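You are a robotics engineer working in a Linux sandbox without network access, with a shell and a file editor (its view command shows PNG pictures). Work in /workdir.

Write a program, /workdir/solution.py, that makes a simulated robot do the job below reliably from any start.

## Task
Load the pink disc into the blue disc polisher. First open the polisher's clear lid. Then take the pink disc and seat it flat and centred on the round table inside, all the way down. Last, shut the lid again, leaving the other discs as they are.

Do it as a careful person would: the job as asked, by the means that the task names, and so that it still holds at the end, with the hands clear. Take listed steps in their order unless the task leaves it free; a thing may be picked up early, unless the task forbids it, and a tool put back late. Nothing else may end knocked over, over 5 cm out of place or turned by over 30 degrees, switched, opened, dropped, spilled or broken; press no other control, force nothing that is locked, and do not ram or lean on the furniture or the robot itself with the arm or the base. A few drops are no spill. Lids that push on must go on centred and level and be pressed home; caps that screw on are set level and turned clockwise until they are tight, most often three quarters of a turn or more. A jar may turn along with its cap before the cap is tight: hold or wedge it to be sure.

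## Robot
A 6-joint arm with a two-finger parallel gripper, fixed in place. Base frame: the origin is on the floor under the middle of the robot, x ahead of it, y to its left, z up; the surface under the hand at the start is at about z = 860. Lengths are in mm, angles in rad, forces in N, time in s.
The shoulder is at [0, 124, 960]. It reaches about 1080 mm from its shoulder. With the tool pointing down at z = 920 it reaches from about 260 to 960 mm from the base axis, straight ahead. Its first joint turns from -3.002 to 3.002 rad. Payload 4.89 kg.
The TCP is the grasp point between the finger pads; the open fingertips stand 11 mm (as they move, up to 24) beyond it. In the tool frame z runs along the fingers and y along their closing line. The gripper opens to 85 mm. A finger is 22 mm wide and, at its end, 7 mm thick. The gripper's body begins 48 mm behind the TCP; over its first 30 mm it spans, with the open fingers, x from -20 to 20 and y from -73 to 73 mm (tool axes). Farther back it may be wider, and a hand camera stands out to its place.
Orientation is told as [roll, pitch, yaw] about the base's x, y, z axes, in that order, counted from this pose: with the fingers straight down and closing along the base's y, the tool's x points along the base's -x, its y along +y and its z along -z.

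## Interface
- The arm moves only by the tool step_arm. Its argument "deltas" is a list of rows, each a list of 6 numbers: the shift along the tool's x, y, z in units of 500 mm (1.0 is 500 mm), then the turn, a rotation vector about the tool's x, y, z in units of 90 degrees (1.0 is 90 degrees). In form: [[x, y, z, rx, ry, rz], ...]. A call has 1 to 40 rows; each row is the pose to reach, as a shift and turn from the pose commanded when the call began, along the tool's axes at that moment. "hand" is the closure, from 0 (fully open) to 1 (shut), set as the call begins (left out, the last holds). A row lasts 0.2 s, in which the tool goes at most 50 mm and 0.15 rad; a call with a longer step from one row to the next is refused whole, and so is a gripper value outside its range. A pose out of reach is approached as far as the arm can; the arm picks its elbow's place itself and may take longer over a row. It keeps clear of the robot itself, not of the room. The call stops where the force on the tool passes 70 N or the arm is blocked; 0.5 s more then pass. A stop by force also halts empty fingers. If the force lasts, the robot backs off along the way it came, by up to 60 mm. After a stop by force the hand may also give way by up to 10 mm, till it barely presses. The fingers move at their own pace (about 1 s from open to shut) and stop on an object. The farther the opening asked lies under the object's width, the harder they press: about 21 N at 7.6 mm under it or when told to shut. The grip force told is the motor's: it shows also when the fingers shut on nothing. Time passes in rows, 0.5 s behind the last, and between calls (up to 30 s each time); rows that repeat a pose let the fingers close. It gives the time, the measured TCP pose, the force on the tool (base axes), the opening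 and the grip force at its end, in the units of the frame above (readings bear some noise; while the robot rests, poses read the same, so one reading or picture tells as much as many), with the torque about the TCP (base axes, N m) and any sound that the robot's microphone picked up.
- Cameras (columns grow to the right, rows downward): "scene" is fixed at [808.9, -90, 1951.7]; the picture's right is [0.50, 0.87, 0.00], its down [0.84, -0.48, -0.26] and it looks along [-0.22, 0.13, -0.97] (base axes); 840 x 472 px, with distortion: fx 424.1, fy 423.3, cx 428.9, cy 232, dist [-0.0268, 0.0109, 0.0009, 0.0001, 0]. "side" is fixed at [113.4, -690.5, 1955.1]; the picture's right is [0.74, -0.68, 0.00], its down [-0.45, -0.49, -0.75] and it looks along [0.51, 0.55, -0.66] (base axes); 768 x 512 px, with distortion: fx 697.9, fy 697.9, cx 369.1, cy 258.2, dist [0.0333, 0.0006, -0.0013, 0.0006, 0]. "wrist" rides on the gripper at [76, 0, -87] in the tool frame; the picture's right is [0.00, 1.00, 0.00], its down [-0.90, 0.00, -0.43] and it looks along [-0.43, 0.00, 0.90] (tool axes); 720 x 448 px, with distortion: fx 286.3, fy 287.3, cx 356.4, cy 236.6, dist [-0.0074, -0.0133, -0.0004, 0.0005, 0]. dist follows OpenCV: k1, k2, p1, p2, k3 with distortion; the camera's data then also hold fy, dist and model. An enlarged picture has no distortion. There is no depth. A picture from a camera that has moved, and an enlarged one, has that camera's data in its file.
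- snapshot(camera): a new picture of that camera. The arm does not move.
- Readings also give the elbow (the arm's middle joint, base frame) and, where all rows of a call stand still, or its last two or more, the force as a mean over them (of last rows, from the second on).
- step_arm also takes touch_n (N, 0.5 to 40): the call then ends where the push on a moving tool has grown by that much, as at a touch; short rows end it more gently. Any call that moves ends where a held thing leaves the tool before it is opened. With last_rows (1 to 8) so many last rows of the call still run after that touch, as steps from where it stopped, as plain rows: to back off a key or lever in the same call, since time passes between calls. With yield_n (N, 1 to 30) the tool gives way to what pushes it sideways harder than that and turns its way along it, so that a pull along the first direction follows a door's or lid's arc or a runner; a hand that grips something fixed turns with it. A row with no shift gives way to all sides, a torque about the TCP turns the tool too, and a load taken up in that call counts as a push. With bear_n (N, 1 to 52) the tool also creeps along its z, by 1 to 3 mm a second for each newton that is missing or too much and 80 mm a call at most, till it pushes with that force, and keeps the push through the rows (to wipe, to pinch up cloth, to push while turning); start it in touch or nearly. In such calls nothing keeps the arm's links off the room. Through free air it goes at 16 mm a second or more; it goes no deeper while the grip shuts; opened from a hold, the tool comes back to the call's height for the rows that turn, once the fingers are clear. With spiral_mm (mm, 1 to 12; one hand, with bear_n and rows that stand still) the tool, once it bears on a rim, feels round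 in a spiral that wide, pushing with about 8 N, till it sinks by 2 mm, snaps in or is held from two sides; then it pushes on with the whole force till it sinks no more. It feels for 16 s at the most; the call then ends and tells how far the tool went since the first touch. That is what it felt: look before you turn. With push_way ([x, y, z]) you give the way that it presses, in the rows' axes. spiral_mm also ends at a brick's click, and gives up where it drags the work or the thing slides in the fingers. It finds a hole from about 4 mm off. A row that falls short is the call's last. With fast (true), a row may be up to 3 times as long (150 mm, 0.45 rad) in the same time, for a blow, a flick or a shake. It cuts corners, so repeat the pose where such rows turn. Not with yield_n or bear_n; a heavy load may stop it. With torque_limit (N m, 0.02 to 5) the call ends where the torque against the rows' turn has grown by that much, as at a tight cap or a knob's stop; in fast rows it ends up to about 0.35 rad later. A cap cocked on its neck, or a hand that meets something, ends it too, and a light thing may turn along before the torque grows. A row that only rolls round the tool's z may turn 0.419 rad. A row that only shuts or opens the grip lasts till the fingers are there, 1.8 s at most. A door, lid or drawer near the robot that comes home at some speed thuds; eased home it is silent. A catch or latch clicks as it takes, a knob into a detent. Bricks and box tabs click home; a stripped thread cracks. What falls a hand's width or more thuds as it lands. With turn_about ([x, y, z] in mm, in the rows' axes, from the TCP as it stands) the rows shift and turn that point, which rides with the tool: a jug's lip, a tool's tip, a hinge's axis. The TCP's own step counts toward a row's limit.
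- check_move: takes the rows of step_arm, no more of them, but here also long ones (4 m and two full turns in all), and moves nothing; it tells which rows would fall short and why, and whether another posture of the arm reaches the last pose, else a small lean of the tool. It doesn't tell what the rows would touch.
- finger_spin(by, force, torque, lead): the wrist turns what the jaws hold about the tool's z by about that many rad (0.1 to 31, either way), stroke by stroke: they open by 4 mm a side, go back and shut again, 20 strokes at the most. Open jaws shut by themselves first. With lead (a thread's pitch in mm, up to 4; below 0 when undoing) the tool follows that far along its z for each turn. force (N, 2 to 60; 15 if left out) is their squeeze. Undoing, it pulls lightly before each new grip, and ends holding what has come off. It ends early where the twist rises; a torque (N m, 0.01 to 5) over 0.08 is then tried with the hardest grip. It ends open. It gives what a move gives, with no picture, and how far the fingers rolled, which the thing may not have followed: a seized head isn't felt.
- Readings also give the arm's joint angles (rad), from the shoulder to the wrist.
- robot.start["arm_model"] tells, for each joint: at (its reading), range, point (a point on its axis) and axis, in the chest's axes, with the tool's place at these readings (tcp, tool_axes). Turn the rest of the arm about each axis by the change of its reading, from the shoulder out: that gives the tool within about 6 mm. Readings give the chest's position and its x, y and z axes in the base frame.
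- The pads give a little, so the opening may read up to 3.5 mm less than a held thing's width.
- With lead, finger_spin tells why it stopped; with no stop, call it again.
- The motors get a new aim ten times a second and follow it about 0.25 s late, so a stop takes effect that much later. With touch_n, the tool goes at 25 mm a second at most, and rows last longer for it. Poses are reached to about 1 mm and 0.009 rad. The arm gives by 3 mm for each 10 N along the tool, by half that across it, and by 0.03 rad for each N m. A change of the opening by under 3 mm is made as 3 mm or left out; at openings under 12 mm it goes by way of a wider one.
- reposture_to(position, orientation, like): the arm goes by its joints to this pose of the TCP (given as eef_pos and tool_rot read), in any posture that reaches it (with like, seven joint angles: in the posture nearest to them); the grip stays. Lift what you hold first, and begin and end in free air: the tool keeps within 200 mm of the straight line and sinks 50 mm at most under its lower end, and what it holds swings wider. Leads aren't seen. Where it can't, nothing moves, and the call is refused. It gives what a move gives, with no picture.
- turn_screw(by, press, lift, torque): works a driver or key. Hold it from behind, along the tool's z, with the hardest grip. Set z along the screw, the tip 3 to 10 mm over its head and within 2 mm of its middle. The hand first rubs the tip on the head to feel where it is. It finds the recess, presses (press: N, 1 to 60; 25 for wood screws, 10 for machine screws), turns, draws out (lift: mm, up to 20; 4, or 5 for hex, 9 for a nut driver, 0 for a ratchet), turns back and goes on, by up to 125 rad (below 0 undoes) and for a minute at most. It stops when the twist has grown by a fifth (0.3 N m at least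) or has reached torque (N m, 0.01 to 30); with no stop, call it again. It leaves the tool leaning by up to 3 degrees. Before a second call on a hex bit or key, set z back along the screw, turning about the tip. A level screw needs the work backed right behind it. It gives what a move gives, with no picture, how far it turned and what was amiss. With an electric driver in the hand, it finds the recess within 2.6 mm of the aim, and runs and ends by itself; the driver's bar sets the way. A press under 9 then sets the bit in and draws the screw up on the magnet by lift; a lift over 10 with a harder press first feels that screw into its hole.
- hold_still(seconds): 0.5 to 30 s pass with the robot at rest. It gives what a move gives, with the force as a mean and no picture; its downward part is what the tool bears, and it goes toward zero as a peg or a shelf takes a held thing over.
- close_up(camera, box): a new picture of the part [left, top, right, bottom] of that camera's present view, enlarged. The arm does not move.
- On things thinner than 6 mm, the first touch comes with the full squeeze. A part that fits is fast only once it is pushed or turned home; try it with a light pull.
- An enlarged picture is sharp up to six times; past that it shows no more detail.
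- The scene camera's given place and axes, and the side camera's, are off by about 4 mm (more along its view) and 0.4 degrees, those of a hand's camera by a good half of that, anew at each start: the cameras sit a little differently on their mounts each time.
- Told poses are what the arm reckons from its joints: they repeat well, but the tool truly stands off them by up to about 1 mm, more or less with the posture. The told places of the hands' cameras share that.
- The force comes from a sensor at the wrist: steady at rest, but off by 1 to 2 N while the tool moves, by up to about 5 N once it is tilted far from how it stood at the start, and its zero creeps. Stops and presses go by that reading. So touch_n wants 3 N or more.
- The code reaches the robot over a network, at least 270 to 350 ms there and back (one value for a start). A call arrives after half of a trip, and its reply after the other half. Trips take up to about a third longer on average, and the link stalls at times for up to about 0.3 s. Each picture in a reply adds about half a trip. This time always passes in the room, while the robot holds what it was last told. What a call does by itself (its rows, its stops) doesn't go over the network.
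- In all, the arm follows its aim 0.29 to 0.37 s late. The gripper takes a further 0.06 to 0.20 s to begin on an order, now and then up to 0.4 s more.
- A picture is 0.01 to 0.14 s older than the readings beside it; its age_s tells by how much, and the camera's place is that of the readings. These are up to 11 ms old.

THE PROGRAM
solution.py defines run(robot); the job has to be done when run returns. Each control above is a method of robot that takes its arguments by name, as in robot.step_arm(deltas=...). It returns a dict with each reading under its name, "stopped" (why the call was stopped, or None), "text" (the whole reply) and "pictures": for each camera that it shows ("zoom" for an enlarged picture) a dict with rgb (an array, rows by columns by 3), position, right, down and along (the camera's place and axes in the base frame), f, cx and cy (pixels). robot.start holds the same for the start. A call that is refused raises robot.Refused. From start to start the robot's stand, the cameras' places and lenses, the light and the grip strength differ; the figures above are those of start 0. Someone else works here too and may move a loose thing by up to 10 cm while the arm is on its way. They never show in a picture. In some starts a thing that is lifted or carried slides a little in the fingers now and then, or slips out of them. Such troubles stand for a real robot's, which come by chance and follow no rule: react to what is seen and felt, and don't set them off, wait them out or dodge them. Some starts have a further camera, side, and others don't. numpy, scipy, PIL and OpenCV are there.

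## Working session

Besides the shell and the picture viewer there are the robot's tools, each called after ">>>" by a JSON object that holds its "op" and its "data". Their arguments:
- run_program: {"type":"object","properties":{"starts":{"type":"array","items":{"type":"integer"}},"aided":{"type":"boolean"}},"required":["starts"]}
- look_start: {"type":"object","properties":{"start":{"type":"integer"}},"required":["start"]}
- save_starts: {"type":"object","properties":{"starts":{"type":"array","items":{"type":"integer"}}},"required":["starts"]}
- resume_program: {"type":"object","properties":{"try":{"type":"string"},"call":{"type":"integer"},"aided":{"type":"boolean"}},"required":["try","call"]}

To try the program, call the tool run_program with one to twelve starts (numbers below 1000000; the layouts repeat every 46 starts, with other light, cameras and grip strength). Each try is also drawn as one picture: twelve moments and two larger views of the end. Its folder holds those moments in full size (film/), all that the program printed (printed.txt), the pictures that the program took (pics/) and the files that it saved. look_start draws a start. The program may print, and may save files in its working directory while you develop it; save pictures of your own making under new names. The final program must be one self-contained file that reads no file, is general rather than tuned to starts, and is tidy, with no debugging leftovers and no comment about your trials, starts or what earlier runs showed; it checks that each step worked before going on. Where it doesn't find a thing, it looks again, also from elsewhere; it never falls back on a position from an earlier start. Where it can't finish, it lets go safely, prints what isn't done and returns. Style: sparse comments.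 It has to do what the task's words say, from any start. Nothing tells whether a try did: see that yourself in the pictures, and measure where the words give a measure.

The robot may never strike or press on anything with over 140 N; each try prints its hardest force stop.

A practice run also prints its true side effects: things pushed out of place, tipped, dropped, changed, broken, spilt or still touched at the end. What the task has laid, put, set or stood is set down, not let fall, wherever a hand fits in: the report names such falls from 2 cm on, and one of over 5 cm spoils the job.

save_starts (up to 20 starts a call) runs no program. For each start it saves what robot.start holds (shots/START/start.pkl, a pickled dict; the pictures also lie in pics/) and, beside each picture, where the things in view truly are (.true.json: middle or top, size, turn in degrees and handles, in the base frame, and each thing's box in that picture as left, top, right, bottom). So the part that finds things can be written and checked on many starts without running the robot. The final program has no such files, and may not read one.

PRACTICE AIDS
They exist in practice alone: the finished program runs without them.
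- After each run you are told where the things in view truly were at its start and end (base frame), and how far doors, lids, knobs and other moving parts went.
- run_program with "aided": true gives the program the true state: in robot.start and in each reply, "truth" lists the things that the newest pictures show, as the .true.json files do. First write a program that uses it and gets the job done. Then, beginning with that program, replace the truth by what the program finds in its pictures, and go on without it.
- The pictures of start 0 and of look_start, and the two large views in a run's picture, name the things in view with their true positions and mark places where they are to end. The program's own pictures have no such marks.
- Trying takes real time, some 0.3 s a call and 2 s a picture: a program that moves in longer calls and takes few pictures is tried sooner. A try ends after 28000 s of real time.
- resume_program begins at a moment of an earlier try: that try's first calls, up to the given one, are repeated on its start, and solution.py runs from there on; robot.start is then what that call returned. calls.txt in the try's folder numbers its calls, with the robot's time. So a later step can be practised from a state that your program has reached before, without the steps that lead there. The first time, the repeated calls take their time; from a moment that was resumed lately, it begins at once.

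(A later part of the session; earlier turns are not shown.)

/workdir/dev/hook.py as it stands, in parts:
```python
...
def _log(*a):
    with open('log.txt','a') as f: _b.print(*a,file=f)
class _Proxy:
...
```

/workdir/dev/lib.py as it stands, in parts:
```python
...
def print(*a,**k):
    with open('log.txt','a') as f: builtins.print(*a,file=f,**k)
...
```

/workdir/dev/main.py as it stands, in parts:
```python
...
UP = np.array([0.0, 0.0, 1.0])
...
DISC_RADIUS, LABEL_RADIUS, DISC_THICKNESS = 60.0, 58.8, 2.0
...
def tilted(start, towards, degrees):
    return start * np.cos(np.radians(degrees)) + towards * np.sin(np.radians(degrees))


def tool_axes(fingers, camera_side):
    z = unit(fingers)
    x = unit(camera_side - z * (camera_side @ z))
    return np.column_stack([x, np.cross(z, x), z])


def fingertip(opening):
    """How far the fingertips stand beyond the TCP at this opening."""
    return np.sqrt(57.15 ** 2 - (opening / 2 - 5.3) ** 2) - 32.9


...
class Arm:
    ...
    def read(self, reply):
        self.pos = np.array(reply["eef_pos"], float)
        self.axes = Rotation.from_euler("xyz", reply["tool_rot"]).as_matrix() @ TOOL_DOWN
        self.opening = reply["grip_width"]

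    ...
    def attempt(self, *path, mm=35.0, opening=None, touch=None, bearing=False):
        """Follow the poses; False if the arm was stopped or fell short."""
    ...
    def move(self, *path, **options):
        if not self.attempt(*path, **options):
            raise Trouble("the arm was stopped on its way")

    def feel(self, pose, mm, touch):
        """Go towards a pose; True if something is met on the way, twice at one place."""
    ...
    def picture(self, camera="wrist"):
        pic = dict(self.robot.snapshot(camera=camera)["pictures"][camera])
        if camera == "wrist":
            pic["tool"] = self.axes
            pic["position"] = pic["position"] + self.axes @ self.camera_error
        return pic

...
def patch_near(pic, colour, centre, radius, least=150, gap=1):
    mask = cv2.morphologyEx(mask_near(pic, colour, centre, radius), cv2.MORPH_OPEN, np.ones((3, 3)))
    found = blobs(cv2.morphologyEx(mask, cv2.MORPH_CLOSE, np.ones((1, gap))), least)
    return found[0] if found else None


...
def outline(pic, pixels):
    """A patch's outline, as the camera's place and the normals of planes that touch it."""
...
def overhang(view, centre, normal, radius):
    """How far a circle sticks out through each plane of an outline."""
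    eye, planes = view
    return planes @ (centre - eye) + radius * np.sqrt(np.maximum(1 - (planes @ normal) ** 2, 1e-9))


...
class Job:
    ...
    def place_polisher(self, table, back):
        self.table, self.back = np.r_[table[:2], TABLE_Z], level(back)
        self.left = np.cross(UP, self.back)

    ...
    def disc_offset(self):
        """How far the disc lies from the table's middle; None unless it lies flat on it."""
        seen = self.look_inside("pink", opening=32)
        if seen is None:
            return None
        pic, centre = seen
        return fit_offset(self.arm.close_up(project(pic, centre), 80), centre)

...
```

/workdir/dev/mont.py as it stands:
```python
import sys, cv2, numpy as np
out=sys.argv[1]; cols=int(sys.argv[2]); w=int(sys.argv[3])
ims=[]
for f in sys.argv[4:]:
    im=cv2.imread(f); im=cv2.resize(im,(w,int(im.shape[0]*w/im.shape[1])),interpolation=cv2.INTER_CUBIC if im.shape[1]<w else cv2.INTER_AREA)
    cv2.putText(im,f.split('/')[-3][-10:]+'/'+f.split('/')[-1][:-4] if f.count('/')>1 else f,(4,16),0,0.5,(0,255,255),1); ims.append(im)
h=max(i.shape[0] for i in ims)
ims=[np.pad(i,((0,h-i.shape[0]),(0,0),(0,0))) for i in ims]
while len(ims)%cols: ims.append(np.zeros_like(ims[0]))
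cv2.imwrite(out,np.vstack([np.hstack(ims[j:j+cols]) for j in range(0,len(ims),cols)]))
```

```bash
cd /workdir; for d in runs/022_*; do echo == $d; cat $d/printed.txt; grep -h -E "nudge_disc.*stopped|disc_offset|BIAS|Trouble|measure_table None|grip_disc.*stopped|draw_disc (T|F)" $d/log.txt | cut -c1-150; done
```

```text
== runs/022_start33
Not done: seat the pink disc, shut the lid (the pink disc lies off the table's middle).
   >> measure_table None (array([784.3, 120.1, 917. ]), array([2.4, 1.6, 0.1]))
37 grip_disc 70.8 [ 862.4 -184.   963.7] f [ 0.  -0.5  0.1] w 24.4 q6 -2.719 stopped in row 16: the force on the tool changed by as much as was ask 
   >> draw_disc True 
BIAS [-0.1  3.2  0. ]
57 disc_offset truth [([791.0, 125.0, 918.0], 0, 169.0)] [96.3]
   >> disc_offset [4.1 2.6 0. ] 
65 disc_offset truth [([791.0, 124.0, 918.0], 0, 169.0)] [98.0]
   >> disc_offset [4.  2.7 0. ] 
73 disc_offset truth [([790.0, 124.0, 918.0], 0, 169.0)] [98.4]
   >> disc_offset [3.9 2.8 0. ] 
81 disc_offset truth [([790.0, 124.0, 918.0], 0, 169.0)] [98.4]
   >> disc_offset [3.9 3.  0. ] 
89 disc_offset truth [([790.0, 124.0, 918.0], 0, 169.0)] [98.4]
   >> disc_offset [3.8 3.  0. ] 
   !! Trouble the pink disc lies off the table's middle
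93 disc_offset truth [([790.0, 124.0, 918.0], 0, 169.0)] [98.4]
   >> disc_offset [3.7 3.  0. ] 
101 disc_offset truth [([790.0, 124.0, 918.0], 0, 169.0)] [98.4]
   >> disc_offset [3.8 3.1 0. ] 
109 disc_offset truth [([789.0, 125.0, 918.0], 0, 169.0)] [98.5]
   >> disc_offset [3.6 3.3 0. ] 
117 disc_offset truth [([789.0, 124.0, 918.0], 0, 169.0)] [98.5]
   >> disc_offset [3.4 3.3 0. ] 
125 disc_offset truth [([789.0, 124.0, 918.0], 0, 169.0)] [98.5]
   >> disc_offset [3.5 3.4 0. ] 
   !! Trouble the pink disc lies off the table's middle
129 disc_offset truth [([789.0, 124.0, 918.0], 0, 169.0)] [98.5]
   >> disc_offset [3.5 3.4 0. ] 
137 disc_offset truth [([789.0, 124.0, 918.0], 0, 169.0)] [98.5]
   >> disc_offset [3.4 3.4 0. ] 
145 disc_offset truth [([788.0, 124.0, 918.0], 0, 169.0)] [98.6]
   >> disc_offset [3.3 3.5 0. ] 
153 disc_offset truth [([788.0, 124.0, 918.0], 0, 169.0)] [98.6]
   >> disc_offset [3.3 3.3 0. ] 
161 disc_offset truth [([788.0, 124.0, 918.0], 0, 170.0)] [98.6]
   >> disc_offset [3.1 3.3 0. ] 
   !! Trouble the pink disc lies off the table's middle
== runs/022_start35
   >> measure_table None (array([749.6, 155.1, 917. ]), array([-0.4, -1.7,  4.3]))
   >> draw_disc True 
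BIAS [-1.3 -2.9  0. ]
53 disc_offset truth [([747.0, 152.0, 918.0], 0, -180.0)] [96.1]
   >> disc_offset [-3.1 -4.5  0. ] 
61 disc_offset truth [([747.0, 152.0, 918.0], 0, -180.0)] [96.1]
   >> disc_offset [-3.2 -4.2  0. ] 
69 disc_offset truth [([747.0, 153.0, 918.0], 0, 180.0)] [96.1]
   >> disc_offset [-3.2 -3.9  0. ] 
77 disc_offset truth [([747.0, 153.0, 918.0], 0, 180.0)] [96.1]
   >> disc_offset [-3.2 -3.7  0. ] 
85 disc_offset truth [([747.0, 153.0, 918.0], 0, 179.0)] [96.1]
   >> disc_offset [-3.3 -3.3  0. ] 
   !! Trouble the pink disc lies off the table's middle
89 disc_offset truth [([747.0, 153.0, 918.0], 0, 179.0)] [96.1]
   >> disc_offset [-3.3 -3.2  0. ] 
97 disc_offset truth [([747.0, 153.0, 918.0], 0, 179.0)] [96.1]
   >> disc_offset [-3.1 -3.2  0. ] 
105 disc_offset truth [([747.0, 153.0, 918.0], 0, 179.0)] [96.1]
   >> disc_offset [-3.3 -2.8  0. ] 
113 disc_offset truth [([747.0, 153.0, 918.0], 0, 179.0)] [96.2]
   >> disc_offset [-3.1 -2.9  0. ] 
121 disc_offset truth [([747.0, 153.0, 918.0], 0, 179.0)] [96.2]
   >> disc_offset [-2.7 -2.9  0. ] 
== runs/022_start36
   >> measure_table None (array([784.4, 120.8, 917. ]), array([-2.6,  2.3,  1.6]))
   >> draw_disc True 
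BIAS [-3.2 -0.4  0. ]
64 disc_offset truth [([781.0, 119.0, 918.0], 0, 166.0)] [96.6]
   >> disc_offset [-4.  -1.4  0. ] 
72 disc_offset truth [([782.0, 119.0, 918.0], 0, 166.0)] [96.6]
   >> disc_offset [-3.5 -1.4  0. ] 
80 disc_offset truth [([782.0, 119.0, 918.0], 0, 166.0)] [96.6]
   >> disc_offset [-3.3 -1.4  0. ] 
88 disc_offset truth [([782.0, 119.0, 918.0], 0, 166.0)] [96.6]
   >> disc_offset [-2.9 -1.5  0. ] 
96 disc_offset truth [([782.0, 119.0, 918.0], 0, 166.0)] [96.7]
   >> disc_offset [-2.7 -1.5  0. ] 
== runs/022_start37
   >> measure_table None (array([715.5, 121.2, 917. ]), array([-3. , -2.6,  3.9]))
   >> draw_disc True 
BIAS [-0.4 -3.2  0. ]
74 disc_offset truth [([715.0, 117.0, 918.0], 0, -179.0)] [96.8]
   >> disc_offset [ 0.5 -3.8  0. ] 
82 disc_offset truth [([715.0, 118.0, 918.0], 0, -179.0)] [96.9]
   >> disc_offset [ 0.5 -3.2  0. ] 
90 disc_offset truth [([715.0, 118.0, 918.0], 0, -179.0)] [96.9]
   >> disc_offset [ 0.3 -2.7  0. ] 
98 disc_offset truth [([715.0, 119.0, 918.0], 0, -180.0)] [96.9]
   >> disc_offset [ 0.3 -2.6  0. ] 
106 disc_offset truth [([715.0, 119.0, 918.0], 0, -180.0)] [96.9]
   >> disc_offset [ 0.3 -2.3  0. ] 
== runs/022_start38
Not done: seat the pink disc, shut the lid (the pink disc lies off the table's middle).
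   >> measure_table None (array([748.5, 155.3, 917. ]), array([-1.6, -0.4,  3.2]))
   >> draw_disc True 
BIAS [-2.6 -1.8  0. ]
53 disc_offset truth [([744.0, 152.0, 918.0], 0, 180.0)] [96.0]
   >> disc_offset [-5.4 -4.5  0. ] 
56 nudge_disc 121.3 [686.1 155.1 943.3] f [0.1 0.8 0.7] w 0.0 q6 -1.541 stopped in row 12: the force on the tool changed by as much as was ask 
61 disc_offset truth [([744.0, 152.0, 918.0], 0, 180.0)] [96.1]
   >> disc_offset [-5.2 -4.6  0. ] 
69 disc_offset truth [([745.0, 152.0, 918.0], 0, 179.0)] [96.1]
   >> disc_offset [-4.7 -4.7  0. ] 
77 disc_offset truth [([745.0, 152.0, 918.0], 0, 179.0)] [96.1]
   >> disc_offset [-4.6 -4.3  0. ] 
85 disc_offset truth [([745.0, 152.0, 918.0], 0, 179.0)] [96.1]
   >> disc_offset [-4.3 -4.5  0. ] 
   !! Trouble the pink disc lies off the table's middle
89 disc_offset truth [([745.0, 152.0, 918.0], 0, 179.0)] [96.1]
   >> disc_offset [-4.3 -4.4  0. ] 
97 disc_offset truth [([745.0, 152.0, 918.0], 0, 179.0)] [96.1]
   >> disc_offset [-4.3 -4.1  0. ] 
105 disc_offset truth [([746.0, 152.0, 918.0], 0, 179.0)] [96.1]
   >> disc_offset [-4.2 -4.1  0. ] 
113 disc_offset truth [([746.0, 152.0, 918.0], 0, 179.0)] [96.1]
   >> disc_offset [-3.8 -4.   0. ] 
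121 disc_offset truth [([746.0, 153.0, 918.0], 0, 179.0)] [96.2]
   >> disc_offset [-3.7 -3.7  0. ] 
   !! Trouble the pink disc lies off the table's middle
125 disc_offset truth [([746.0, 153.0, 918.0], 0, 179.0)] [96.2]
   >> disc_offset [-3.7 -3.7  0. ] 
133 disc_offset truth [([746.0, 153.0, 918.0], 0, 179.0)] [96.2]
   >> disc_offset [-3.5 -3.7  0. ] 
141 disc_offset truth [([746.0, 153.0, 918.0], 0, 179.0)] [96.2]
   >> disc_offset [-3.5 -3.3  0. ] 
149 disc_offset truth [([747.0, 153.0, 918.0], 0, 179.0)] [96.2]
   >> disc_offset [-2.8 -3.4  0. ] 
157 disc_offset truth [([747.0, 153.0, 918.0], 0, 179.0)] [96.2]
   >> disc_offset [-2.9 -3.2  0. ] 
   !! Trouble the pink disc lies off the table's middle
== runs/022_start39
   >> measure_table None (array([713.1, 120.5, 917. ]), array([-2.5, -0.7,  5.3]))
   >> draw_disc True 
BIAS [-3.1  0.9  0. ]
53 disc_offset truth [([709.0, 121.0, 918.0], 0, 180.0)] [96.5]
   >> disc_offset [-5.6  0.2  0. ] 
61 disc_offset truth [([709.0, 121.0, 918.0], 0, 180.0)] [96.5]
   >> disc_offset [-5.1  0.2  0. ] 
64 nudge_disc 148.6 [650.4 120.4 943.2] f [-0.2  0.1  1.7] w 0.0 q6 -1.593 stopped in row 12: the force on the tool changed by as much as was ask 
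69 disc_offset truth [([709.0, 121.0, 918.0], 0, 180.0)] [96.6]
   >> disc_offset [-5.   0.3  0. ] 
77 disc_offset truth [([710.0, 121.0, 918.0], 0, 180.0)] [96.6]
   >> disc_offset [-4.6  0.3  0. ] 
85 disc_offset truth [([710.0, 121.0, 918.0], 0, 180.0)] [96.6]
   >> disc_offset [-4.3  0.3  0. ] 
   !! Trouble the pink disc lies off the table's middle
89 disc_offset truth [([710.0, 121.0, 918.0], 0, 180.0)] [96.6]
   >> disc_offset [-4.3  0.3  0. ] 
97 disc_offset truth [([711.0, 121.0, 918.0], 0, 180.0)] [96.6]
   >> disc_offset [-3.9  0.1  0. ] 
105 disc_offset truth [([711.0, 121.0, 918.0], 0, 180.0)] [96.6]
   >> disc_offset [-3.6  0.   0. ] 
113 disc_offset truth [([711.0, 121.0, 918.0], 0, -180.0)] [96.6]
   >> disc_offset [-3.4 -0.   0. ] 
121 disc_offset truth [([711.0, 121.0, 918.0], 0, -180.0)] [96.7]
   >> disc_offset [-3.3  0.   0. ] 
```

```bash
cd /workdir; grep -h -E "nudge_disc|disc_offset|fit_lying" runs/022_start36/log.txt | head -24| cut -c1-150;  grep -h -E "nudge_disc|disc_offset|fit_lying" runs/022_start33/log.txt | head -14| cut -c1-150; ls runs/022_start33/pics | grep zoom | head -3
```

```text
   >> fit_lying [783.5 120.5 917. ] 
   >> fit_lying [779.4 119.3 919. ] 
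64 disc_offset truth [([781.0, 119.0, 918.0], 0, 166.0)] [96.6]
   >> disc_offset [-4.  -1.4  0. ] 
65 nudge_disc 133.0 [715.4 120.8 967.1] f [ 0.4 -0.3  0.6] w 0.0 q6 -1.588  
66 nudge_disc 135.7 [715.6 120.8 942. ] f [ 0.3 -0.2  1. ] w 0.0 q6 -1.585  
67 nudge_disc 138.6 [722.8 120.8 942.8] f [-0.5 -0.3  2.9] w 0.0 q6 -1.585  
68 nudge_disc 140.6 [716.7 121.  947.5] f [0.5 0.  0.4] w 0.0 q6 -1.588  
69 nudge_disc 142.3 [ 751.9  120.7 1031.5] f [ 0.  -0.5  0.2] w 0.0 q6 -1.587  
   >> fit_lying [779.8 119.5 919. ] 
72 disc_offset truth [([782.0, 119.0, 918.0], 0, 166.0)] [96.6]
   >> disc_offset [-3.5 -1.4  0. ] 
73 nudge_disc 151.3 [716.7 121.1 967.2] f [ 0.6 -0.3  1. ] w 0.0 q6 -1.588  
74 nudge_disc 154.1 [717.2 121.3 942.3] f [ 0.6 -0.3  1. ] w 0.0 q6 -1.588  
75 nudge_disc 156.8 [722.2 120.6 942.7] f [-0.3 -0.1  1.9] w 0.0 q6 -1.588  
76 nudge_disc 158.6 [717.5 120.7 948. ] f [0.4 0.  0.7] w 0.0 q6 -1.588  
77 nudge_disc 160.2 [ 752.4  121.4 1031.7] f [ 0.  -0.2  0.6] w 0.0 q6 -1.593  
   >> fit_lying [779.9 119.6 919. ] 
80 disc_offset truth [([782.0, 119.0, 918.0], 0, 166.0)] [96.6]
   >> disc_offset [-3.3 -1.4  0. ] 
81 nudge_disc 169.4 [716.6 121.  966.8] f [0.4 0.1 1.1] w 0.0 q6 -1.59  
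82 nudge_disc 172.1 [717.  121.  941.8] f [0.3 0.1 0.8] w 0.0 q6 -1.59  
83 nudge_disc 174.9 [722.8 120.8 942.6] f [-0.3 -0.3  2.1] w 0.0 q6 -1.59  
84 nudge_disc 176.9 [716.7 120.7 947.8] f [0.6 0.  0.4] w 0.0 q6 -1.588  
   >> fit_lying [783.7 119.  917. ] 
   >> fit_lying [791.6 124.3 919. ] 
57 disc_offset truth [([791.0, 125.0, 918.0], 0, 169.0)] [96.3]
   >> disc_offset [4.1 2.6 0. ] 
58 nudge_disc 111.8 [852.3 120.2 966.7] f [ 0.6  0.  -0.5] w 0.0 q6 -1.587  
59 nudge_disc 114.5 [851.8 120.6 942.3] f [ 0.2 -0.5  0.5] w 0.0 q6 -1.585  
60 nudge_disc 117.2 [846.4 120.1 942.5] f [ 1.1 -0.6  2.3] w 0.0 q6 -1.587  
61 nudge_disc 119.2 [852.8 120.1 947.9] f [ 0.1 -0.2 -0.6] w 0.0 q6 -1.595  
62 nudge_disc 120.9 [ 815.8  120.1 1031.2] f [ 0.5 -0.4 -0.7] w 0.0 q6 -1.595  
   >> fit_lying [790.9 124.4 919. ] 
65 disc_offset truth [([791.0, 124.0, 918.0], 0, 169.0)] [98.0]
   >> disc_offset [4.  2.7 0. ] 
66 nudge_disc 130.0 [852.9 119.7 967.7] f [-0.4 -1.1 -0.2] w 0.0 q6 -1.592  
67 nudge_disc 132.7 [852.2 120.4 941.8] f [ 0.3 -0.7  0.2] w 0.0 q6 -1.59  
074_zoom.json
074_zoom.png
084_zoom.json
```

```bash
cd /workdir/dev; cat > exp_nudge.py <<'E'

def run(robot):
    r=_Proxy(robot); job=Job(r); arm=job.arm
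    job.place_polisher(np.array([785.0,120.4]),np.array([1,1,0.])); arm.camera_error=np.array([-2.6,2.3,1.6])
    def push(corner,tilt,start,end,h,touch=5):
        side=np.cross(UP,corner)
        axes = tool_axes(tilted(-UP, corner, tilt), -side * np.sign(side @ job.back))
        inner_edge = fingertip(0) * axes[:, 2] - 7 * tilted(corner, UP, tilt)
        def at(radius, height): return job.table + radius * corner + height * UP - inner_edge, axes
        _log('PUSH',corner,tilt,start,end,h)
        arm.move(at(30, 90), at(start, 25), opening=0)
        if not arm.feel(at(start, h), mm=3, touch=4):
            arm.attempt(at(end, h), mm=0.7, touch=touch)
        arm.move(at(start, h+2), mm=2); arm.move(at(start, 30), at(30, 90))
        return job.disc_offset()
    Y=np.array([0,1.,0])
    off=job.disc_offset()
    for tilt,h in ((0,-1.5),(12,-1.5),(12,-3),(0,-3),(18,-2),(-8,-1)):
        if off[1]>-3.3: off=push(Y,25,70,60,-3)
        off=push(-Y,tilt,min(68,62.5-off[1]),60,h)
E
cat main.py hook.py exp_nudge.py > ../solution.py
```

```text
(no output)
```

>>> {"op": "resume_program", "data": {"try": "022_start36", "call": 62, "aided": false}}

```text
start 36: the program ran to its end; ended at 310 s after 99 calls; force stops 0; side effects: none; picture: runs/023_start36/film.png
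truly, at the start (base frame, mm): disc polisher lid middle [782.0, 118.0, 940.0], turned to -0.0 degrees (shut 0.0, open 100.0); disc middle [868.0, -193.0, 926.0], turned -45.0 degrees; disc polisher well top [785.0, 120.0, 917.0], turned -45.0 degrees; disc copier verify key middle [542.0, 216.0, 1037.0], slid to -0.0 (shut 0.0, open 3.0); disc polisher repair key middle [673.0, 79.0, 939.0], slid to -0.0 (shut 0.0, open 3.0); disc polisher clean key middle [744.0, 8.0, 939.0], slid to -0.0 (shut 0.0, open 3.0); disc copier copy key middle [485.0, 273.0, 1037.0], slid to -0.0 (shut 0.0, open 3.0)
truly, at the end (base frame, mm): disc polisher lid middle [850.0, 185.0, 1019.0], turned to 96.9 degrees (shut 0.0, open 100.0); disc middle [781.0, 118.0, 918.0], turned 166.0 degrees; disc polisher well top [785.0, 120.0, 917.0], turned -45.0 degrees; disc polisher table middle [785.0, 120.0, 914.0], turned to -0.1 degrees (shut 0.0, open 360.0); disc polisher repair key middle [673.0, 79.0, 939.0], slid to -0.0 (shut 0.0, open 3.0); disc polisher clean key middle [744.0, 8.0, 939.0], slid to -0.0 (shut 0.0, open 3.0); disc polisher middle [771.0, 106.0, 897.0], turned -45.0 degrees; disc copier verify key middle [542.0, 216.0, 1037.0], slid to -0.0 (shut 0.0, open 3.0); disc polisher plug middle [985.0, 221.0, 955.0], turned -45.0 degrees; disc polisher cord middle [936.0, 202.0, 876.0]; disc copier middle [601.0, 332.0, 980.0], turned -45.0 degrees; disc copier upper tray middle [552.0, 283.0, 968.0], slid to 0.0 (shut 0.0, open 150.0); disc copier plug middle [787.0, 419.0, 955.0], turned -45.0 degrees; disc copier copy key middle [485.0, 273.0, 1037.0], slid to -0.0 (shut 0.0, open 3.0); disc middle [931.0, -129.0, 926.0], turned -45.0 degrees; disc middle [900.0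, -161.0, 926.0], turned -45.0 degrees
truly, parts that move: disc polisher lid turns from 0 (shut) to 100 (open) degrees: -0 at the start, -0 to 96.9 on the way, 96.9 at the end; disc copier verify key slides from 0 (shut) to 3 (open) mm: -0 at the start, -0 to -0 on the way, -0 at the end; disc polisher repair key slides from 0 (shut) to 3 (open) mm: -0 at the start, -0 to -0 on the way, -0 at the end; disc polisher clean key slides from 0 (shut) to 3 (open) mm: -0 at the start, -0 to -0 on the way, -0 at the end; disc copier copy key slides from 0 (shut) to 3 (open) mm: -0 at the start, -0 to -0 on the way, -0 at the end; disc copier upper tray slides from 0 (shut) to 150 (open) mm: 0 at the start, 0 to 0 on the way, 0 at the end; disc copier lower tray slides from 0 (shut) to 150 (open) mm: 0 at the start, 0 to 0 on the way, 0 at the end; transfer bench third top drawer slides from 0 (shut) to 400 (open) mm: 0 at the start, 0 to 0 on the way, 0 at the end
```

```bash
cd /workdir; grep -E "PUSH|push|>> disc_offset|Trouble" runs/023_start36/log.txt | cut -c1-110 | grep -v -E " 9(6|7)[0-9]\.?[0-9]? ?\]| 103[0-9]"
```

```text
   >> disc_offset [-4.  -1.4  0. ] 
PUSH [0. 1. 0.] 25 70 60 -3
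5 push 135.1 [784.5 186.7 938.8] f [-0.2  0.4  1.2] w 0.0 q6 -0.077  
6 push 139.3 [785.1 177.4 940. ] f [-0.5 -1.3  3.3] w 0.0 q6 -0.089 stopped in row 15: the force on the tool c
7 push 141.3 [784.7 187.4 939.9] f [-0.7  0.6  0.6] w 0.0 q6 -0.073  
   >> disc_offset [-4.  -3.5  0. ] 
PUSH [-0. -1. -0.] 0 65.98977897961775 60 -1.5
13 push 151.0 [785.6  47.4 939. ] f [-0.5 -0.1  0.5] w 0.0 q6 -0.124  
14 push 153.8 [785.   53.1 940.2] f [-0.3 -2.1  2.9] w 0.0 q6 -0.108  
15 push 155.5 [785.2  48.4 940.9] f [-0.3  0.2  0.5] w 0.0 q6 -0.115  
   >> disc_offset [-4.1 -2.2  0. ] 
PUSH [0. 1. 0.] 25 70 60 -3
21 push 165.1 [785.1 187.  938.7] f [-0.3  0.4  1.4] w 0.0 q6 -0.072  
22 push 169.4 [785.5 177.1 940. ] f [-0.4  1.   3.5] w 0.0 q6 -0.098 stopped in row 15: the force on the tool 
23 push 171.3 [784.9 187.2 939.6] f [-0.4  0.3  0.8] w 0.0 q6 -0.072  
   >> disc_offset [-4.  -3.7  0. ] 
PUSH [-0. -1. -0.] 12 66.23724973549487 60 -1.5
29 push 181.1 [784.6  52.2 940.5] f [-0.4 -0.5  0.7] w 0.0 q6 -0.042  
30 push 183.8 [785.5  58.6 941.8] f [-0.5 -2.4  3.9] w 0.0 q6 -0.033  
31 push 185.5 [785.1  52.2 941.9] f [-0.1 -0.1  0.5] w 0.0 q6 -0.051  
   >> disc_offset [-4.  -2.6  0. ] 
PUSH [0. 1. 0.] 25 70 60 -3
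37 push 195.3 [784.7 186.9 938.3] f [-0.4  0.5  1.3] w 0.0 q6 -0.079  
38 push 199.2 [785.5 177.6 940. ] f [-0.5  3.   3.7] w 0.0 q6 -0.082  
39 push 201.2 [785.3 185.7 939.7] f [-0.4  0.5  1.1] w 0.0 q6 -0.079  
   >> disc_offset [-4.  -3.7  0. ] 
PUSH [-0. -1. -0.] 12 66.19352750040942 60 -3
45 push 211.2 [785.3  52.6 938.8] f [-0.4 -0.5  0.8] w 0.0 q6 -0.049  
46 push 213.9 [785.4  58.2 940.8] f [-0.6 -2.8  3.8] w 0.0 q6 -0.04  
47 push 215.6 [784.4  53.1 940.3] f [-0.6 -0.2  0.6] w 0.0 q6 -0.042  
   >> disc_offset [-4.1 -1.5  0. ] 
PUSH [0. 1. 0.] 25 70 60 -3
53 push 225.5 [784.7 186.6 938.9] f [-0.7  0.7  1.5] w 0.0 q6 -0.077  
54 push 229.4 [785.  177.7 940.2] f [-0.2  3.1  3.6] w 0.0 q6 -0.093  
55 push 231.4 [785.4 186.  939.9] f [0.  0.5 0.8] w 0.0 q6 -0.079  
   >> disc_offset [-4.1 -3.8  0. ] 
PUSH [-0. -1. -0.] 0 66.34092940311216 60 -3
61 push 241.3 [784.9  46.9 937.5] f [-0.2  0.   1. ] w 0.0 q6 -0.119  
62 push 244.3 [784.9  52.2 937.8] f [-0.5 -3.5  0.6] w 0.0 q6 -0.119  
63 push 246.0 [784.6  48.1 940. ] f [-0.1 -0.2  0.5] w 0.0 q6 -0.12  
   >> disc_offset [-4.2 -3.1  0. ] 
PUSH [0. 1. 0.] 25 70 60 -3
69 push 255.7 [784.8 186.8 938.3] f [-0.1  0.6  1.3] w 0.0 q6 -0.08  
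70 push 259.6 [784.5 177.4 940. ] f [-0.2  2.9  3.7] w 0.0 q6 -0.089  
71 push 261.5 [785.3 186.3 940.3] f [-0.2  0.4  0.8] w 0.0 q6 -0.073  
   >> disc_offset [-4.2 -3.5  0. ] 
PUSH [-0. -1. -0.] 18 65.99853462656903 60 -2
77 push 271.3 [785.   55.  940.3] f [ 0.  -0.7  0.7] w 0.0 q6 -0.007  
78 push 274.0 [785.2  60.5 940.6] f [-0.2 -3.1  3. ] w 0.0 q6 0.002  
79 push 275.6 [784.8  55.4 941.7] f [-0.4 -0.6  0.3] w 0.0 q6 -0.007  
   >> disc_offset [-4.2 -1.2  0. ] 
PUSH [0. 1. 0.] 25 70 60 -3
85 push 285.3 [785.  186.4 938.1] f [-0.4  0.3  1. ] w 0.0 q6 -0.077  
86 push 289.3 [784.8 177.2 940. ] f [-0.1  3.   3.2] w 0.0 q6 -0.093  
87 push 291.2 [784.7 185.8 939.7] f [0.3 0.2 1. ] w 0.0 q6 -0.066  
   >> disc_offset [-4.5 -3.7  0. ] 
PUSH [-0. -1. -0.] -8 66.21898702408427 60 -1
93 push 300.8 [785.3  43.9 939.3] f [0.  0.  1.3] w 0.0 q6 -0.171  
94 push 303.6 [785.4  49.5 939.2] f [-0.4 -0.9  2. ] w 0.0 q6 -0.164  
95 push 305.3 [785.2  44.6 940.6] f [-0.1  0.6  0.7] w 0.0 q6 -0.173  
96 push 307.0 [ 785.1   80.4 1029.7] f [0.  0.2 0.2] w 0.0 q6 -0.122  
   >> disc_offset [-4.6 -2.7  0. ] 
```

```bash
cd /workdir/dev; python3 - <<'E'
s=open('exp_nudge.py').read()
s=s.replace("for tilt,h in ((0,-1.5),(12,-1.5),(12,-3),(0,-3),(18,-2),(-8,-1)):","for tilt,h in [(t,h) for t in (14,18,21) for h in (-1.5,-2.7,-4)]:")
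s=s.replace("        off=push(-Y,tilt,min(68,62.5-off[1]),60,h)","        o0=off; off=push(-Y,tilt,min(68,63-off[1]),60,h); _log('RESULT',tilt,h,o0,off)")
s=s.replace("job.place_polisher(np.array([785.0,120.4]),np.array([1,1,0.])); arm.camera_error=np.array([-2.6,2.3,1.6])","""
    if arm.pos[0]>750: job.place_polisher(np.array([784.4,120.8]),np.array([1,1,0.])); arm.camera_error=np.array([-2.6,2.3,1.6])
    else: job.place_polisher(np.array([715.5,121.2]),np.array([1,1,0.])); arm.camera_error=np.array([-3,-2.6,3.9])""")
open('exp_nudge.py','w').write(s)
E
cat main.py hook.py exp_nudge.py > ../solution.py; grep -n -B3 "^74 " ../runs/022_start37/log.txt | cut -c1-100
```

```text
87-72 look_inside 136.6 [ 715.5  121.5 1133.2] f [ 0.2  0.  -0.5] w 31.9 q6 -0.019  
88-73 look_inside truth [([715.0, 117.0, 918.0], 0, -179.0)] [96.8]
89-   >> fit_lying [715.2 116.8 919. ] 
90:74 disc_offset truth [([715.0, 117.0, 918.0], 0, -179.0)] [96.8]
```

>>> {"op": "resume_program", "data": {"try": "022_start36", "call": 62, "aided": false}}

```text
start 36: the program crashed; ended at 129 s after 2 calls; force stops 0; side effects: none; picture: runs/024_start36/film.png
truly, at the start (base frame, mm): disc polisher lid middle [782.0, 118.0, 940.0], turned to -0.0 degrees (shut 0.0, open 100.0); disc middle [868.0, -193.0, 926.0], turned -45.0 degrees; disc polisher well top [785.0, 120.0, 917.0], turned -45.0 degrees; disc copier verify key middle [542.0, 216.0, 1037.0], slid to -0.0 (shut 0.0, open 3.0); disc polisher repair key middle [673.0, 79.0, 939.0], slid to -0.0 (shut 0.0, open 3.0); disc polisher clean key middle [744.0, 8.0, 939.0], slid to -0.0 (shut 0.0, open 3.0); disc copier copy key middle [485.0, 273.0, 1037.0], slid to -0.0 (shut 0.0, open 3.0)
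truly, at the end (base frame, mm): disc polisher lid middle [849.0, 185.0, 1019.0], turned to 96.6 degrees (shut 0.0, open 100.0); disc middle [781.0, 119.0, 918.0], turned 166.0 degrees; disc polisher well top [785.0, 120.0, 917.0], turned -45.0 degrees; disc polisher table middle [785.0, 120.0, 914.0], turned to -0.2 degrees (shut 0.0, open 360.0); disc polisher repair key middle [673.0, 79.0, 939.0], slid to -0.0 (shut 0.0, open 3.0); disc polisher clean key middle [744.0, 8.0, 939.0], slid to -0.0 (shut 0.0, open 3.0); disc polisher middle [771.0, 106.0, 897.0], turned -45.0 degrees; disc copier verify key middle [542.0, 216.0, 1037.0], slid to -0.0 (shut 0.0, open 3.0); disc polisher plug middle [985.0, 221.0, 955.0], turned -45.0 degrees; disc polisher cord middle [936.0, 202.0, 876.0]; disc copier middle [601.0, 332.0, 980.0], turned -45.0 degrees; disc copier upper tray middle [552.0, 283.0, 968.0], slid to 0.0 (shut 0.0, open 150.0); disc copier plug middle [787.0, 419.0, 955.0], turned -45.0 degrees; disc copier copy key middle [485.0, 273.0, 1037.0], slid to -0.0 (shut 0.0, open 3.0); disc middle [931.0, -129.0, 926.0], turned -45.0 degrees; disc copier lower tray middle [552.0, 283.0, 898.0], slid to 0.0 (shut 0.0, open 150.0)
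truly, parts that move: disc polisher lid turns from 0 (shut) to 100 (open) degrees: -0 at the start, -0 to 96.6 on the way, 96.6 at the end; disc copier verify key slides from 0 (shut) to 3 (open) mm: -0 at the start, -0 to -0 on the way, -0 at the end; disc polisher repair key slides from 0 (shut) to 3 (open) mm: -0 at the start, -0 to -0 on the way, -0 at the end; disc polisher clean key slides from 0 (shut) to 3 (open) mm: -0 at the start, -0 to -0 on the way, -0 at the end; disc copier copy key slides from 0 (shut) to 3 (open) mm: -0 at the start, -0 to -0 on the way, -0 at the end; disc polisher table turns from 0 (shut) to 360 (open) degrees: -0.2 at the start, -0.2 to -0.2 on the way, -0.2 at the end; disc copier upper tray slides from 0 (shut) to 150 (open) mm: 0 at the start, 0 to 0 on the way, 0 at the end; disc copier lower tray slides from 0 (shut) to 150 (open) mm: 0 at the start, 0 to 0 on the way, 0 at the end
Traceback (most recent call last):
  File "solution.py", line 830, in run
    if off[1]>-3.3: off=push(Y,25,70,60,-3)
       ~~~^^^
TypeError: 'NoneType' object is not subscriptable
```

>>> {"op": "resume_program", "data": {"try": "022_start37", "call": 72, "aided": false}}

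```text
start 37: the program ran to its end; ended at 403 s after 141 calls; force stops 0; side effects: none; picture: runs/025_start37/film.png
truly, at the start (base frame, mm): disc polisher lid middle [712.0, 118.0, 940.0], turned to -0.0 degrees (shut 0.0, open 100.0); disc middle [797.0, -193.0, 926.0], turned -45.0 degrees; disc polisher well top [714.0, 120.0, 917.0], turned -45.0 degrees
truly, at the end (base frame, mm): disc polisher lid middle [780.0, 186.0, 1018.0], turned to 97.4 degrees (shut 0.0, open 100.0); disc middle [715.0, 118.0, 918.0], turned 178.0 degrees; disc polisher well top [714.0, 120.0, 917.0], turned -45.0 degrees; disc polisher table middle [714.0, 120.0, 914.0], turned to -3.1 degrees (shut 0.0, open 360.0); disc polisher clean key middle [673.0, 9.0, 939.0], slid to -0.0 (shut 0.0, open 3.0); disc polisher repair key middle [603.0, 79.0, 939.0], slid to -0.0 (shut 0.0, open 3.0); disc polisher middle [700.0, 106.0, 897.0], turned -45.0 degrees; disc polisher plug middle [914.0, 222.0, 955.0], turned -45.0 degrees; disc copier verify key middle [471.0, 216.0, 1037.0], slid to -0.0 (shut 0.0, open 3.0); disc polisher cord middle [865.0, 202.0, 876.0]; disc copier middle [530.0, 332.0, 980.0], turned -45.0 degrees; disc copier upper tray middle [481.0, 283.0, 968.0], slid to 0.0 (shut 0.0, open 150.0); disc copier plug middle [716.0, 420.0, 955.0], turned -45.0 degrees; disc copier copy key middle [414.0, 273.0, 1037.0], slid to -0.0 (shut 0.0, open 3.0); disc middle [861.0, -129.0, 926.0], turned -45.0 degrees; disc middle [829.0, -161.0, 926.0], turned -45.0 degrees
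truly, parts that move: disc polisher lid turns from 0 (shut) to 100 (open) degrees: -0 at the start, -0 to 97.6 on the way, 97.4 at the end; disc polisher repair key slides from 0 (shut) to 3 (open) mm: -0 at the start, -0 to -0 on the way, -0 at the end; disc copier verify key slides from 0 (shut) to 3 (open) mm: -0 at the start, -0 to -0 on the way, -0 at the end; disc polisher clean key slides from 0 (shut) to 3 (open) mm: -0 at the start, -0 to -0 on the way, -0 at the end; disc copier upper tray slides from 0 (shut) to 150 (open) mm: 0 at the start, 0 to 0 on the way, 0 at the end; disc copier copy key slides from 0 (shut) to 3 (open) mm: -0 at the start, -0 to -0 on the way, -0 at the end; disc copier lower tray slides from 0 (shut) to 150 (open) mm: 0 at the start, 0 to 0 on the way, 0 at the end; transfer bench third top drawer slides from 0 (shut) to 400 (open) mm: 0 at the start, 0 to 0 on the way, 0 at the end
```

```bash
cd /workdir; for d in runs/024_start36 runs/025_start37; do echo $d; grep -E "RESULT|Trouble" $d/log.txt;  grep -A3 "PUSH \[-0" $d/log.txt | grep -E "PUSH|\.[0-9 ]\] f" | grep -v -E " 96[0-9]\." | cut -c1-100; done
```

```text
runs/024_start36
runs/025_start37
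RESULT 14 -1.5 [ 0.5 -3.8  0. ] [ 0.5 -2.4  0. ]
RESULT 14 -2.7 [ 0.3 -4.3  0. ] [ 0.3 -1.5  0. ]
RESULT 14 -4 [ 0.5 -4.3  0. ] [ 0.7 -2.2  0. ]
RESULT 18 -1.5 [ 0.7 -4.6  0. ] [ 0.8 -1.1  0. ]
RESULT 18 -2.7 [ 0.6 -4.3  0. ] [ 1.1 -2.1  0. ]
RESULT 18 -4 [ 0.9 -4.2  0. ] [ 0.8 -2.5  0. ]
RESULT 21 -1.5 [ 0.7 -4.1  0. ] [ 1.  -1.5  0. ]
RESULT 21 -2.7 [ 0.8 -4.1  0. ] [ 0.9 -1.3  0. ]
RESULT 21 -4 [ 0.6 -4.1  0. ] [ 0.3 -2.6  0. ]
PUSH [-0. -1. -0.] 14 66.81679785286374 60 -1.5
5 push 144.0 [715.   53.  940.2] f [-0.3 -0.7  0. ] w 0.0 q6 -0.038  
6 push 147.2 [715.6  59.3 941.8] f [-0.9 -2.1  3. ] w 0.0 q6 -0.024  
PUSH [-0. -1. -0.] 14 67.29281976322471 60 -2.7
21 push 174.7 [715.5  52.8 939.2] f [-0.5 -0.4  0.3] w 0.0 q6 -0.033  
22 push 178.0 [716.1  59.  941.1] f [-0.6 -0.7  2.6] w 0.0 q6 -0.024 stopped in row 11: the force on
PUSH [-0. -1. -0.] 14 67.26033042334689 60 -4
37 push 205.6 [715.4  52.8 938.9] f [0.1 0.  2.6] w 0.0 q6 -0.033  
38 push 208.8 [715.7  58.6 940.5] f [-0.7 -0.7  6. ] w 0.0 q6 -0.023 stopped in row 11: the force on
PUSH [-0. -1. -0.] 18 67.59841535820593 60 -1.5
53 push 236.2 [715.4  54.1 941. ] f [-1.  -0.5  0.3] w 0.0 q6 -0.003  
54 push 239.5 [715.3  61.5 941.4] f [-1.3 -2.8  2.6] w 0.0 q6 0.0  
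PUSH [-0. -1. -0.] 18 67.2697781538359 60 -2.7
69 push 266.9 [715.2  55.  939.2] f [-1.  -0.4  0.1] w 0.0 q6 -0.007  
70 push 270.3 [716.   62.  941.8] f [-1.1 -0.9  4. ] w 0.0 q6 0.003 stopped in row 11: the force on 
PUSH [-0. -1. -0.] 18 67.17943152857674 60 -4
85 push 298.6 [715.3  54.2 939.3] f [-0.1  0.3  1.7] w 0.0 q6 -0.007 stopped in row 10: the force on
86 push 299.8 [715.5  54.8 939.2] f [-0.8 -0.7  3. ] w 0.0 q6 -0.007  
PUSH [-0. -1. -0.] 21 67.12392995616995 60 -1.5
102 push 330.1 [715.6  55.7 940. ] f [-1.   0.   0.6] w 0.0 q6 0.017  
103 push 333.2 [715.5  62.8 942. ] f [-0.5 -1.9  3.2] w 0.0 q6 0.028  
PUSH [-0. -1. -0.] 21 67.07944849052011 60 -2.7
118 push 361.1 [716.   56.2 939.3] f [-0.5 -0.3  0.6] w 0.0 q6 0.017  
119 push 364.3 [715.3  61.8 940.5] f [-0.6 -3.3  4.4] w 0.0 q6 0.028  
PUSH [-0. -1. -0.] 21 67.07933833476356 60 -4
134 push 392.3 [716.3  55.9 939.6] f [-0.4 -0.5  1.3] w 0.0 q6 0.009 stopped in row 10: the force on
135 push 393.5 [714.9  56.3 939.4] f [-0.4 -0.8  3.9] w 0.0 q6 0.021  
```

```bash
cd /workdir; cat runs/024_start36/log.txt; ls runs/024_start36/pics; head -4 runs/023_start36/log.txt; ls runs/023_start36/pics | head
```

```text
1 look_inside 128.7 [ 783.9  120.9 1133.5] f [ 0.  -0.4  0.3] w 32.0 q6 -0.014  
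   >> fit_lying None 
   >> disc_offset None 
084_wrist.json
084_wrist.png
1 look_inside 128.7 [ 784.6  120.2 1133.4] f [ 0.  -0.3  0.3] w 32.0 q6 -0.016  
   >> fit_lying [779.3 119.6 919. ] 
   >> disc_offset [-4.  -1.4  0. ] 
PUSH [0. 1. 0.] 25 70 60 -3
084_wrist.json
084_wrist.png
085_zoom.json
085_zoom.png
094_wrist.json
094_wrist.png
095_zoom.json
095_zoom.png
103_wrist.json
103_wrist.png
```

```bash
cd /workdir/dev; cat t_offline.py | head -20; cat > t_look.py <<'E'
import json,sys,glob
exec(open('main.py').read())
def load(f):
    j=json.load(open(f[:-4]+'.json')); p={k:(np.array(v) if isinstance(v,list) else v) for k,v in j.items()}
    p['rgb']=cv2.imread(f)[...,::-1].copy(); return p
np.set_printoptions(precision=2,suppress=True,linewidth=200)
for f in ('../runs/024_start36/pics/084_wrist.png','../runs/023_start36/pics/084_wrist.png'):
    pic=load(f); print({k:v for k,v in pic.items() if k!='rgb'})
    ax=tool_axes(-UP,np.array([-1,0,0.])); pic['position']=pic['position']+ax@np.array([-2.6,2.3,1.6])
    g=np.array([784.4,120.8,917]); patch=patch_near(pic,'pink',g,170,1500,11); view=outline(pic,patch)
    fit = least_squares(lambda p: overhang(view, p, UP, LABEL_RADIUS), g, loss="soft_l1", f_scale=0.5); print(fit.x,np.median(abs(fit.fun)),len(patch))
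    im=pic['rgb'].copy(); m=np.zeros(im.shape[:2],bool); m[patch[:,1],patch[:,0]]=1; im2=im.copy(); im2[m]=(0,255,0)
    cv2.imwrite('/tmp/l%s.png'%f[10],cv2.resize(np.hstack([im[90:270,270:450],im2[90:270,270:450]])[...,::-1],None,fx=3,fy=3,interpolation=cv2.INTER_NEAREST))
E
python3 t_look.py; python3 mont.py /tmp/m.png 1 1000 /tmp/l4.png /tmp/l3.png
```

```text
import sys,glob,json,cv2,numpy as np,re
sys.path.insert(0,'.')
import main as m
np.set_printoptions(precision=1,suppress=True)
def load(f):
    j=json.load(open(f.replace('.png','.json'))); p={k:(np.array(v) if isinstance(v,list) else v) for k,v in j.items()}
    p['rgb']=cv2.imread(f)[...,::-1]; return p
if __name__=='__main__':
  for d in sorted(glob.glob('../runs/016_*')):
    L=open(d+'/log.txt').read()
    mm=re.search(r'measure_table None \(array\((.*?)\), array\((.*?)\)\)',L); T,E=np.array(eval(mm[1])),np.array(eval(mm[2]))
    fs=sorted(glob.glob(d+'/pics/*wrist.png')); p=load(fs[8])
    axes=m.tool_axes(-m.UP,np.array([-1.,0,0])); p['position']=p['position']+axes@E
    patch=m.patch_near(p,'yellow',T,170,1500,11); seen=m.at_height(p,patch.mean(0),917)
    c,flat=m.fit_lying(m.outline(p,patch),seen,62)
    key=m.patch_near(p,'green',c,160,60); sp=m.at_height(p,key.mean(0),m.KEY_Z)-c; s=m.level(sp); b=m.tilted(s,np.cross(s,m.UP),m.KEY_BEARING)
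    print(d[-7:],T,seen-T,c-T,flat,len(patch),len(key),round(np.linalg.norm(sp[:2]),1),round(np.degrees(np.arctan2(b[1],b[0])),1))
{'position': array([ 707.4,  121.8, 1219.9]), 'right': array([ 0.,  1., -0.]), 'down': array([ 0.9 , -0.  ,  0.43]), 'along': array([ 0.43, -0.  , -0.9 ]), 'f': 286.3, 'cx': 356.4, 'cy': 236.6, 'fy': 287.3, 'dist': array([-0.01, -0.01, -0.  ,  0.  ,  0.  ]), 'model': 'radial', 'age_s': 0.023}
[775.6  117.26 927.  ] 1.0944550937749362 9476
{'position': array([ 708.2,  121.2, 1220. ]), 'right': array([ 0.,  1., -0.]), 'down': array([ 0.9 , -0.  ,  0.43]), 'along': array([ 0.43, -0.  , -0.9 ]), 'f': 286.3, 'cx': 356.4, 'cy': 236.6, 'fy': 287.3, 'dist': array([-0.01, -0.01, -0.  ,  0.  ,  0.  ]), 'model': 'radial', 'age_s': 0.033}
[779.64 119.62 917.4 ] 0.19529517897272797 9085
```

View /tmp/m.png

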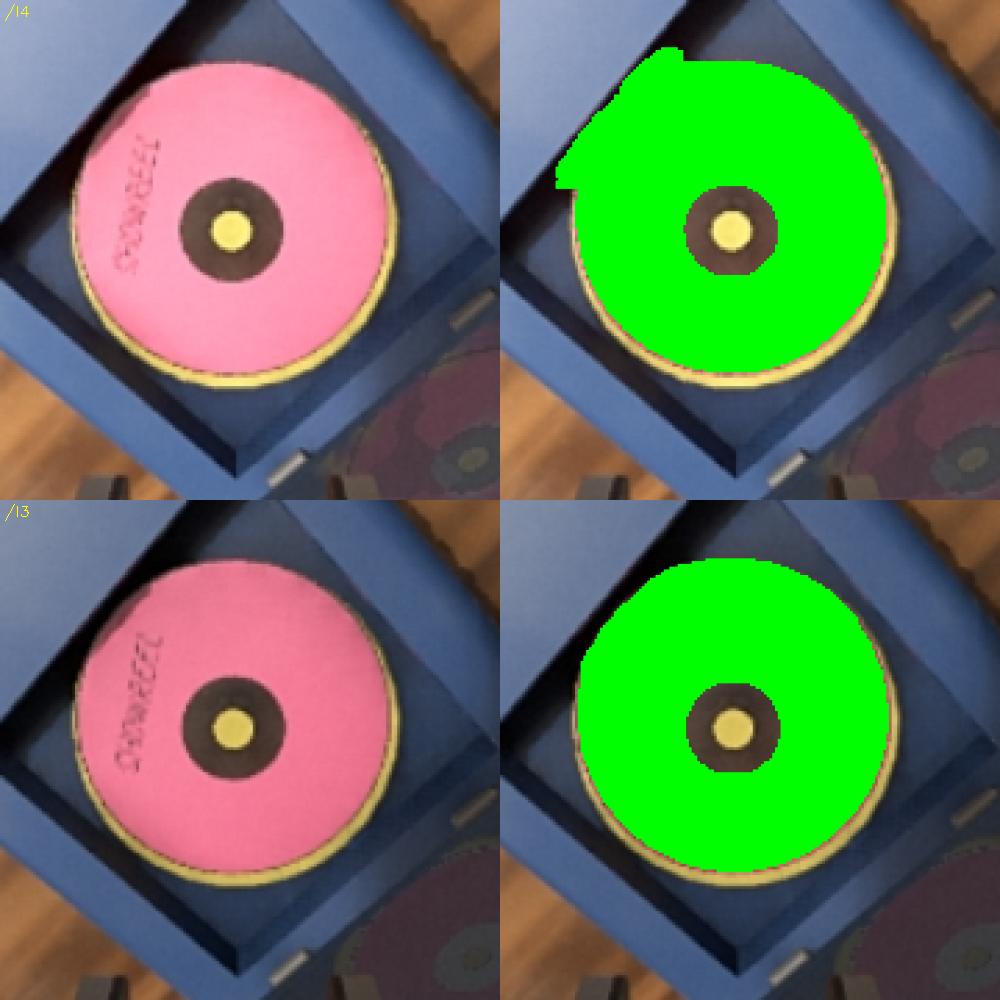

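```bash
cd /workdir/dev; cat > t_look.py <<'E'
import json,sys,glob,re
exec(open('main.py').read())
def load(f):
    j=json.load(open(f[:-4]+'.json')); p={k:(np.array(v) if isinstance(v,list) else v) for k,v in j.items()}
    p['rgb']=cv2.imread(f)[...,::-1].copy(); return p
np.set_printoptions(precision=2,suppress=True,linewidth=200)
for d in sorted(glob.glob('../runs/01[4-9]_*')+glob.glob('../runs/02*')):
    seen=0
    for f in sorted(glob.glob(d+'/pics/*wrist.png')):
        j=json.load(open(f[:-4]+'.json'))
        if abs(j['position'][2]-1221)>4 or j['along'][0]<0.4: continue
        pic=load(f); g=np.array(j['position'])+[76,0,0]; g[2]=917
        patch=patch_near(pic,'pink',g,100,1500,11)
        if patch is None: continue
        r=pic['rgb'][patch[:,1],patch[:,0],0].astype(float); top=np.percentile(r,80)
        out=[]
        for keep,loss in ((0,'soft_l1'),(0.3,'soft_l1'),(0,'cauchy'),(0.3,'cauchy')):
            view=outline(pic,patch[r>keep*top])
            fit = least_squares(lambda p: overhang(view, p, UP, LABEL_RADIUS), g, loss=loss, f_scale=0.5); out.append('%5.1f %.2f'%(fit.x[2]-919,np.median(abs(fit.fun))))
        print(f[8:],int(top),np.percentile(r,[1,5,20]),' | '.join(out)); seen+=1
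        if seen>=1: break
E
python3 t_look.py
```

```text
019_start30/pics/127_wrist.png 218 [ 77.   151.95 201.  ]  -0.3 0.18 |  -0.5 0.15 |  -0.2 0.17 |  -0.5 0.15
019_start35/pics/084_wrist.png 231 [ 83.  151.2 211. ]   2.7 0.32 |   2.0 0.31 |   2.7 0.33 |   2.1 0.32
020_start35/pics/085_wrist.png 255 [ 94. 169. 243.]   3.0 0.32 |   2.2 0.28 |   3.0 0.32 |   2.3 0.29
021_start35/pics/093_wrist.png 255 [ 54.  160.5 249. ]   3.7 0.49 |   2.4 0.33 |   2.6 0.39 |   2.4 0.33
022_start33/pics/073_wrist.png 208 [ 74.  123.7 184. ]   0.7 0.31 |   0.2 0.26 |   0.6 0.27 |   0.2 0.25
022_start35/pics/068_wrist.png 243 [ 72. 126. 221.]   4.6 0.34 |   3.0 0.32 |   4.9 0.31 |   3.3 0.30
022_start36/pics/082_wrist.png 217 [ 74.  144.  199.2]  -0.1 0.18 |  -0.5 0.12 |  -0.2 0.17 |  -0.5 0.12
022_start37/pics/093_wrist.png 255 [ 84.  171.9 245. ]   4.4 0.40 |   2.9 0.24 |   4.6 0.36 |   3.0 0.23
022_start38/pics/068_wrist.png 209 [ 58.  98. 191.]   2.5 0.27 |   1.0 0.22 |   2.5 0.28 |   1.2 0.26
022_start39/pics/068_wrist.png 204 [ 72. 133. 185.]   4.8 0.18 |   4.5 0.17 |   4.7 0.20 |   4.5 0.17
023_start36/pics/084_wrist.png 244 [ 84. 158. 227.]  -0.0 0.20 |  -0.4 0.14 |  -0.1 0.19 |  -0.4 0.14
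024_start36/pics/084_wrist.png 255 [ 17.   101.75 251.  ]   9.6 1.09 |  -0.3 0.17 |   9.6 1.13 |  -0.3 0.16
025_start37/pics/095_wrist.png 255 [ 81.04 168.   239.  ]   4.6 0.43 |   2.7 0.22 |   4.9 0.38 |   2.8 0.22
```

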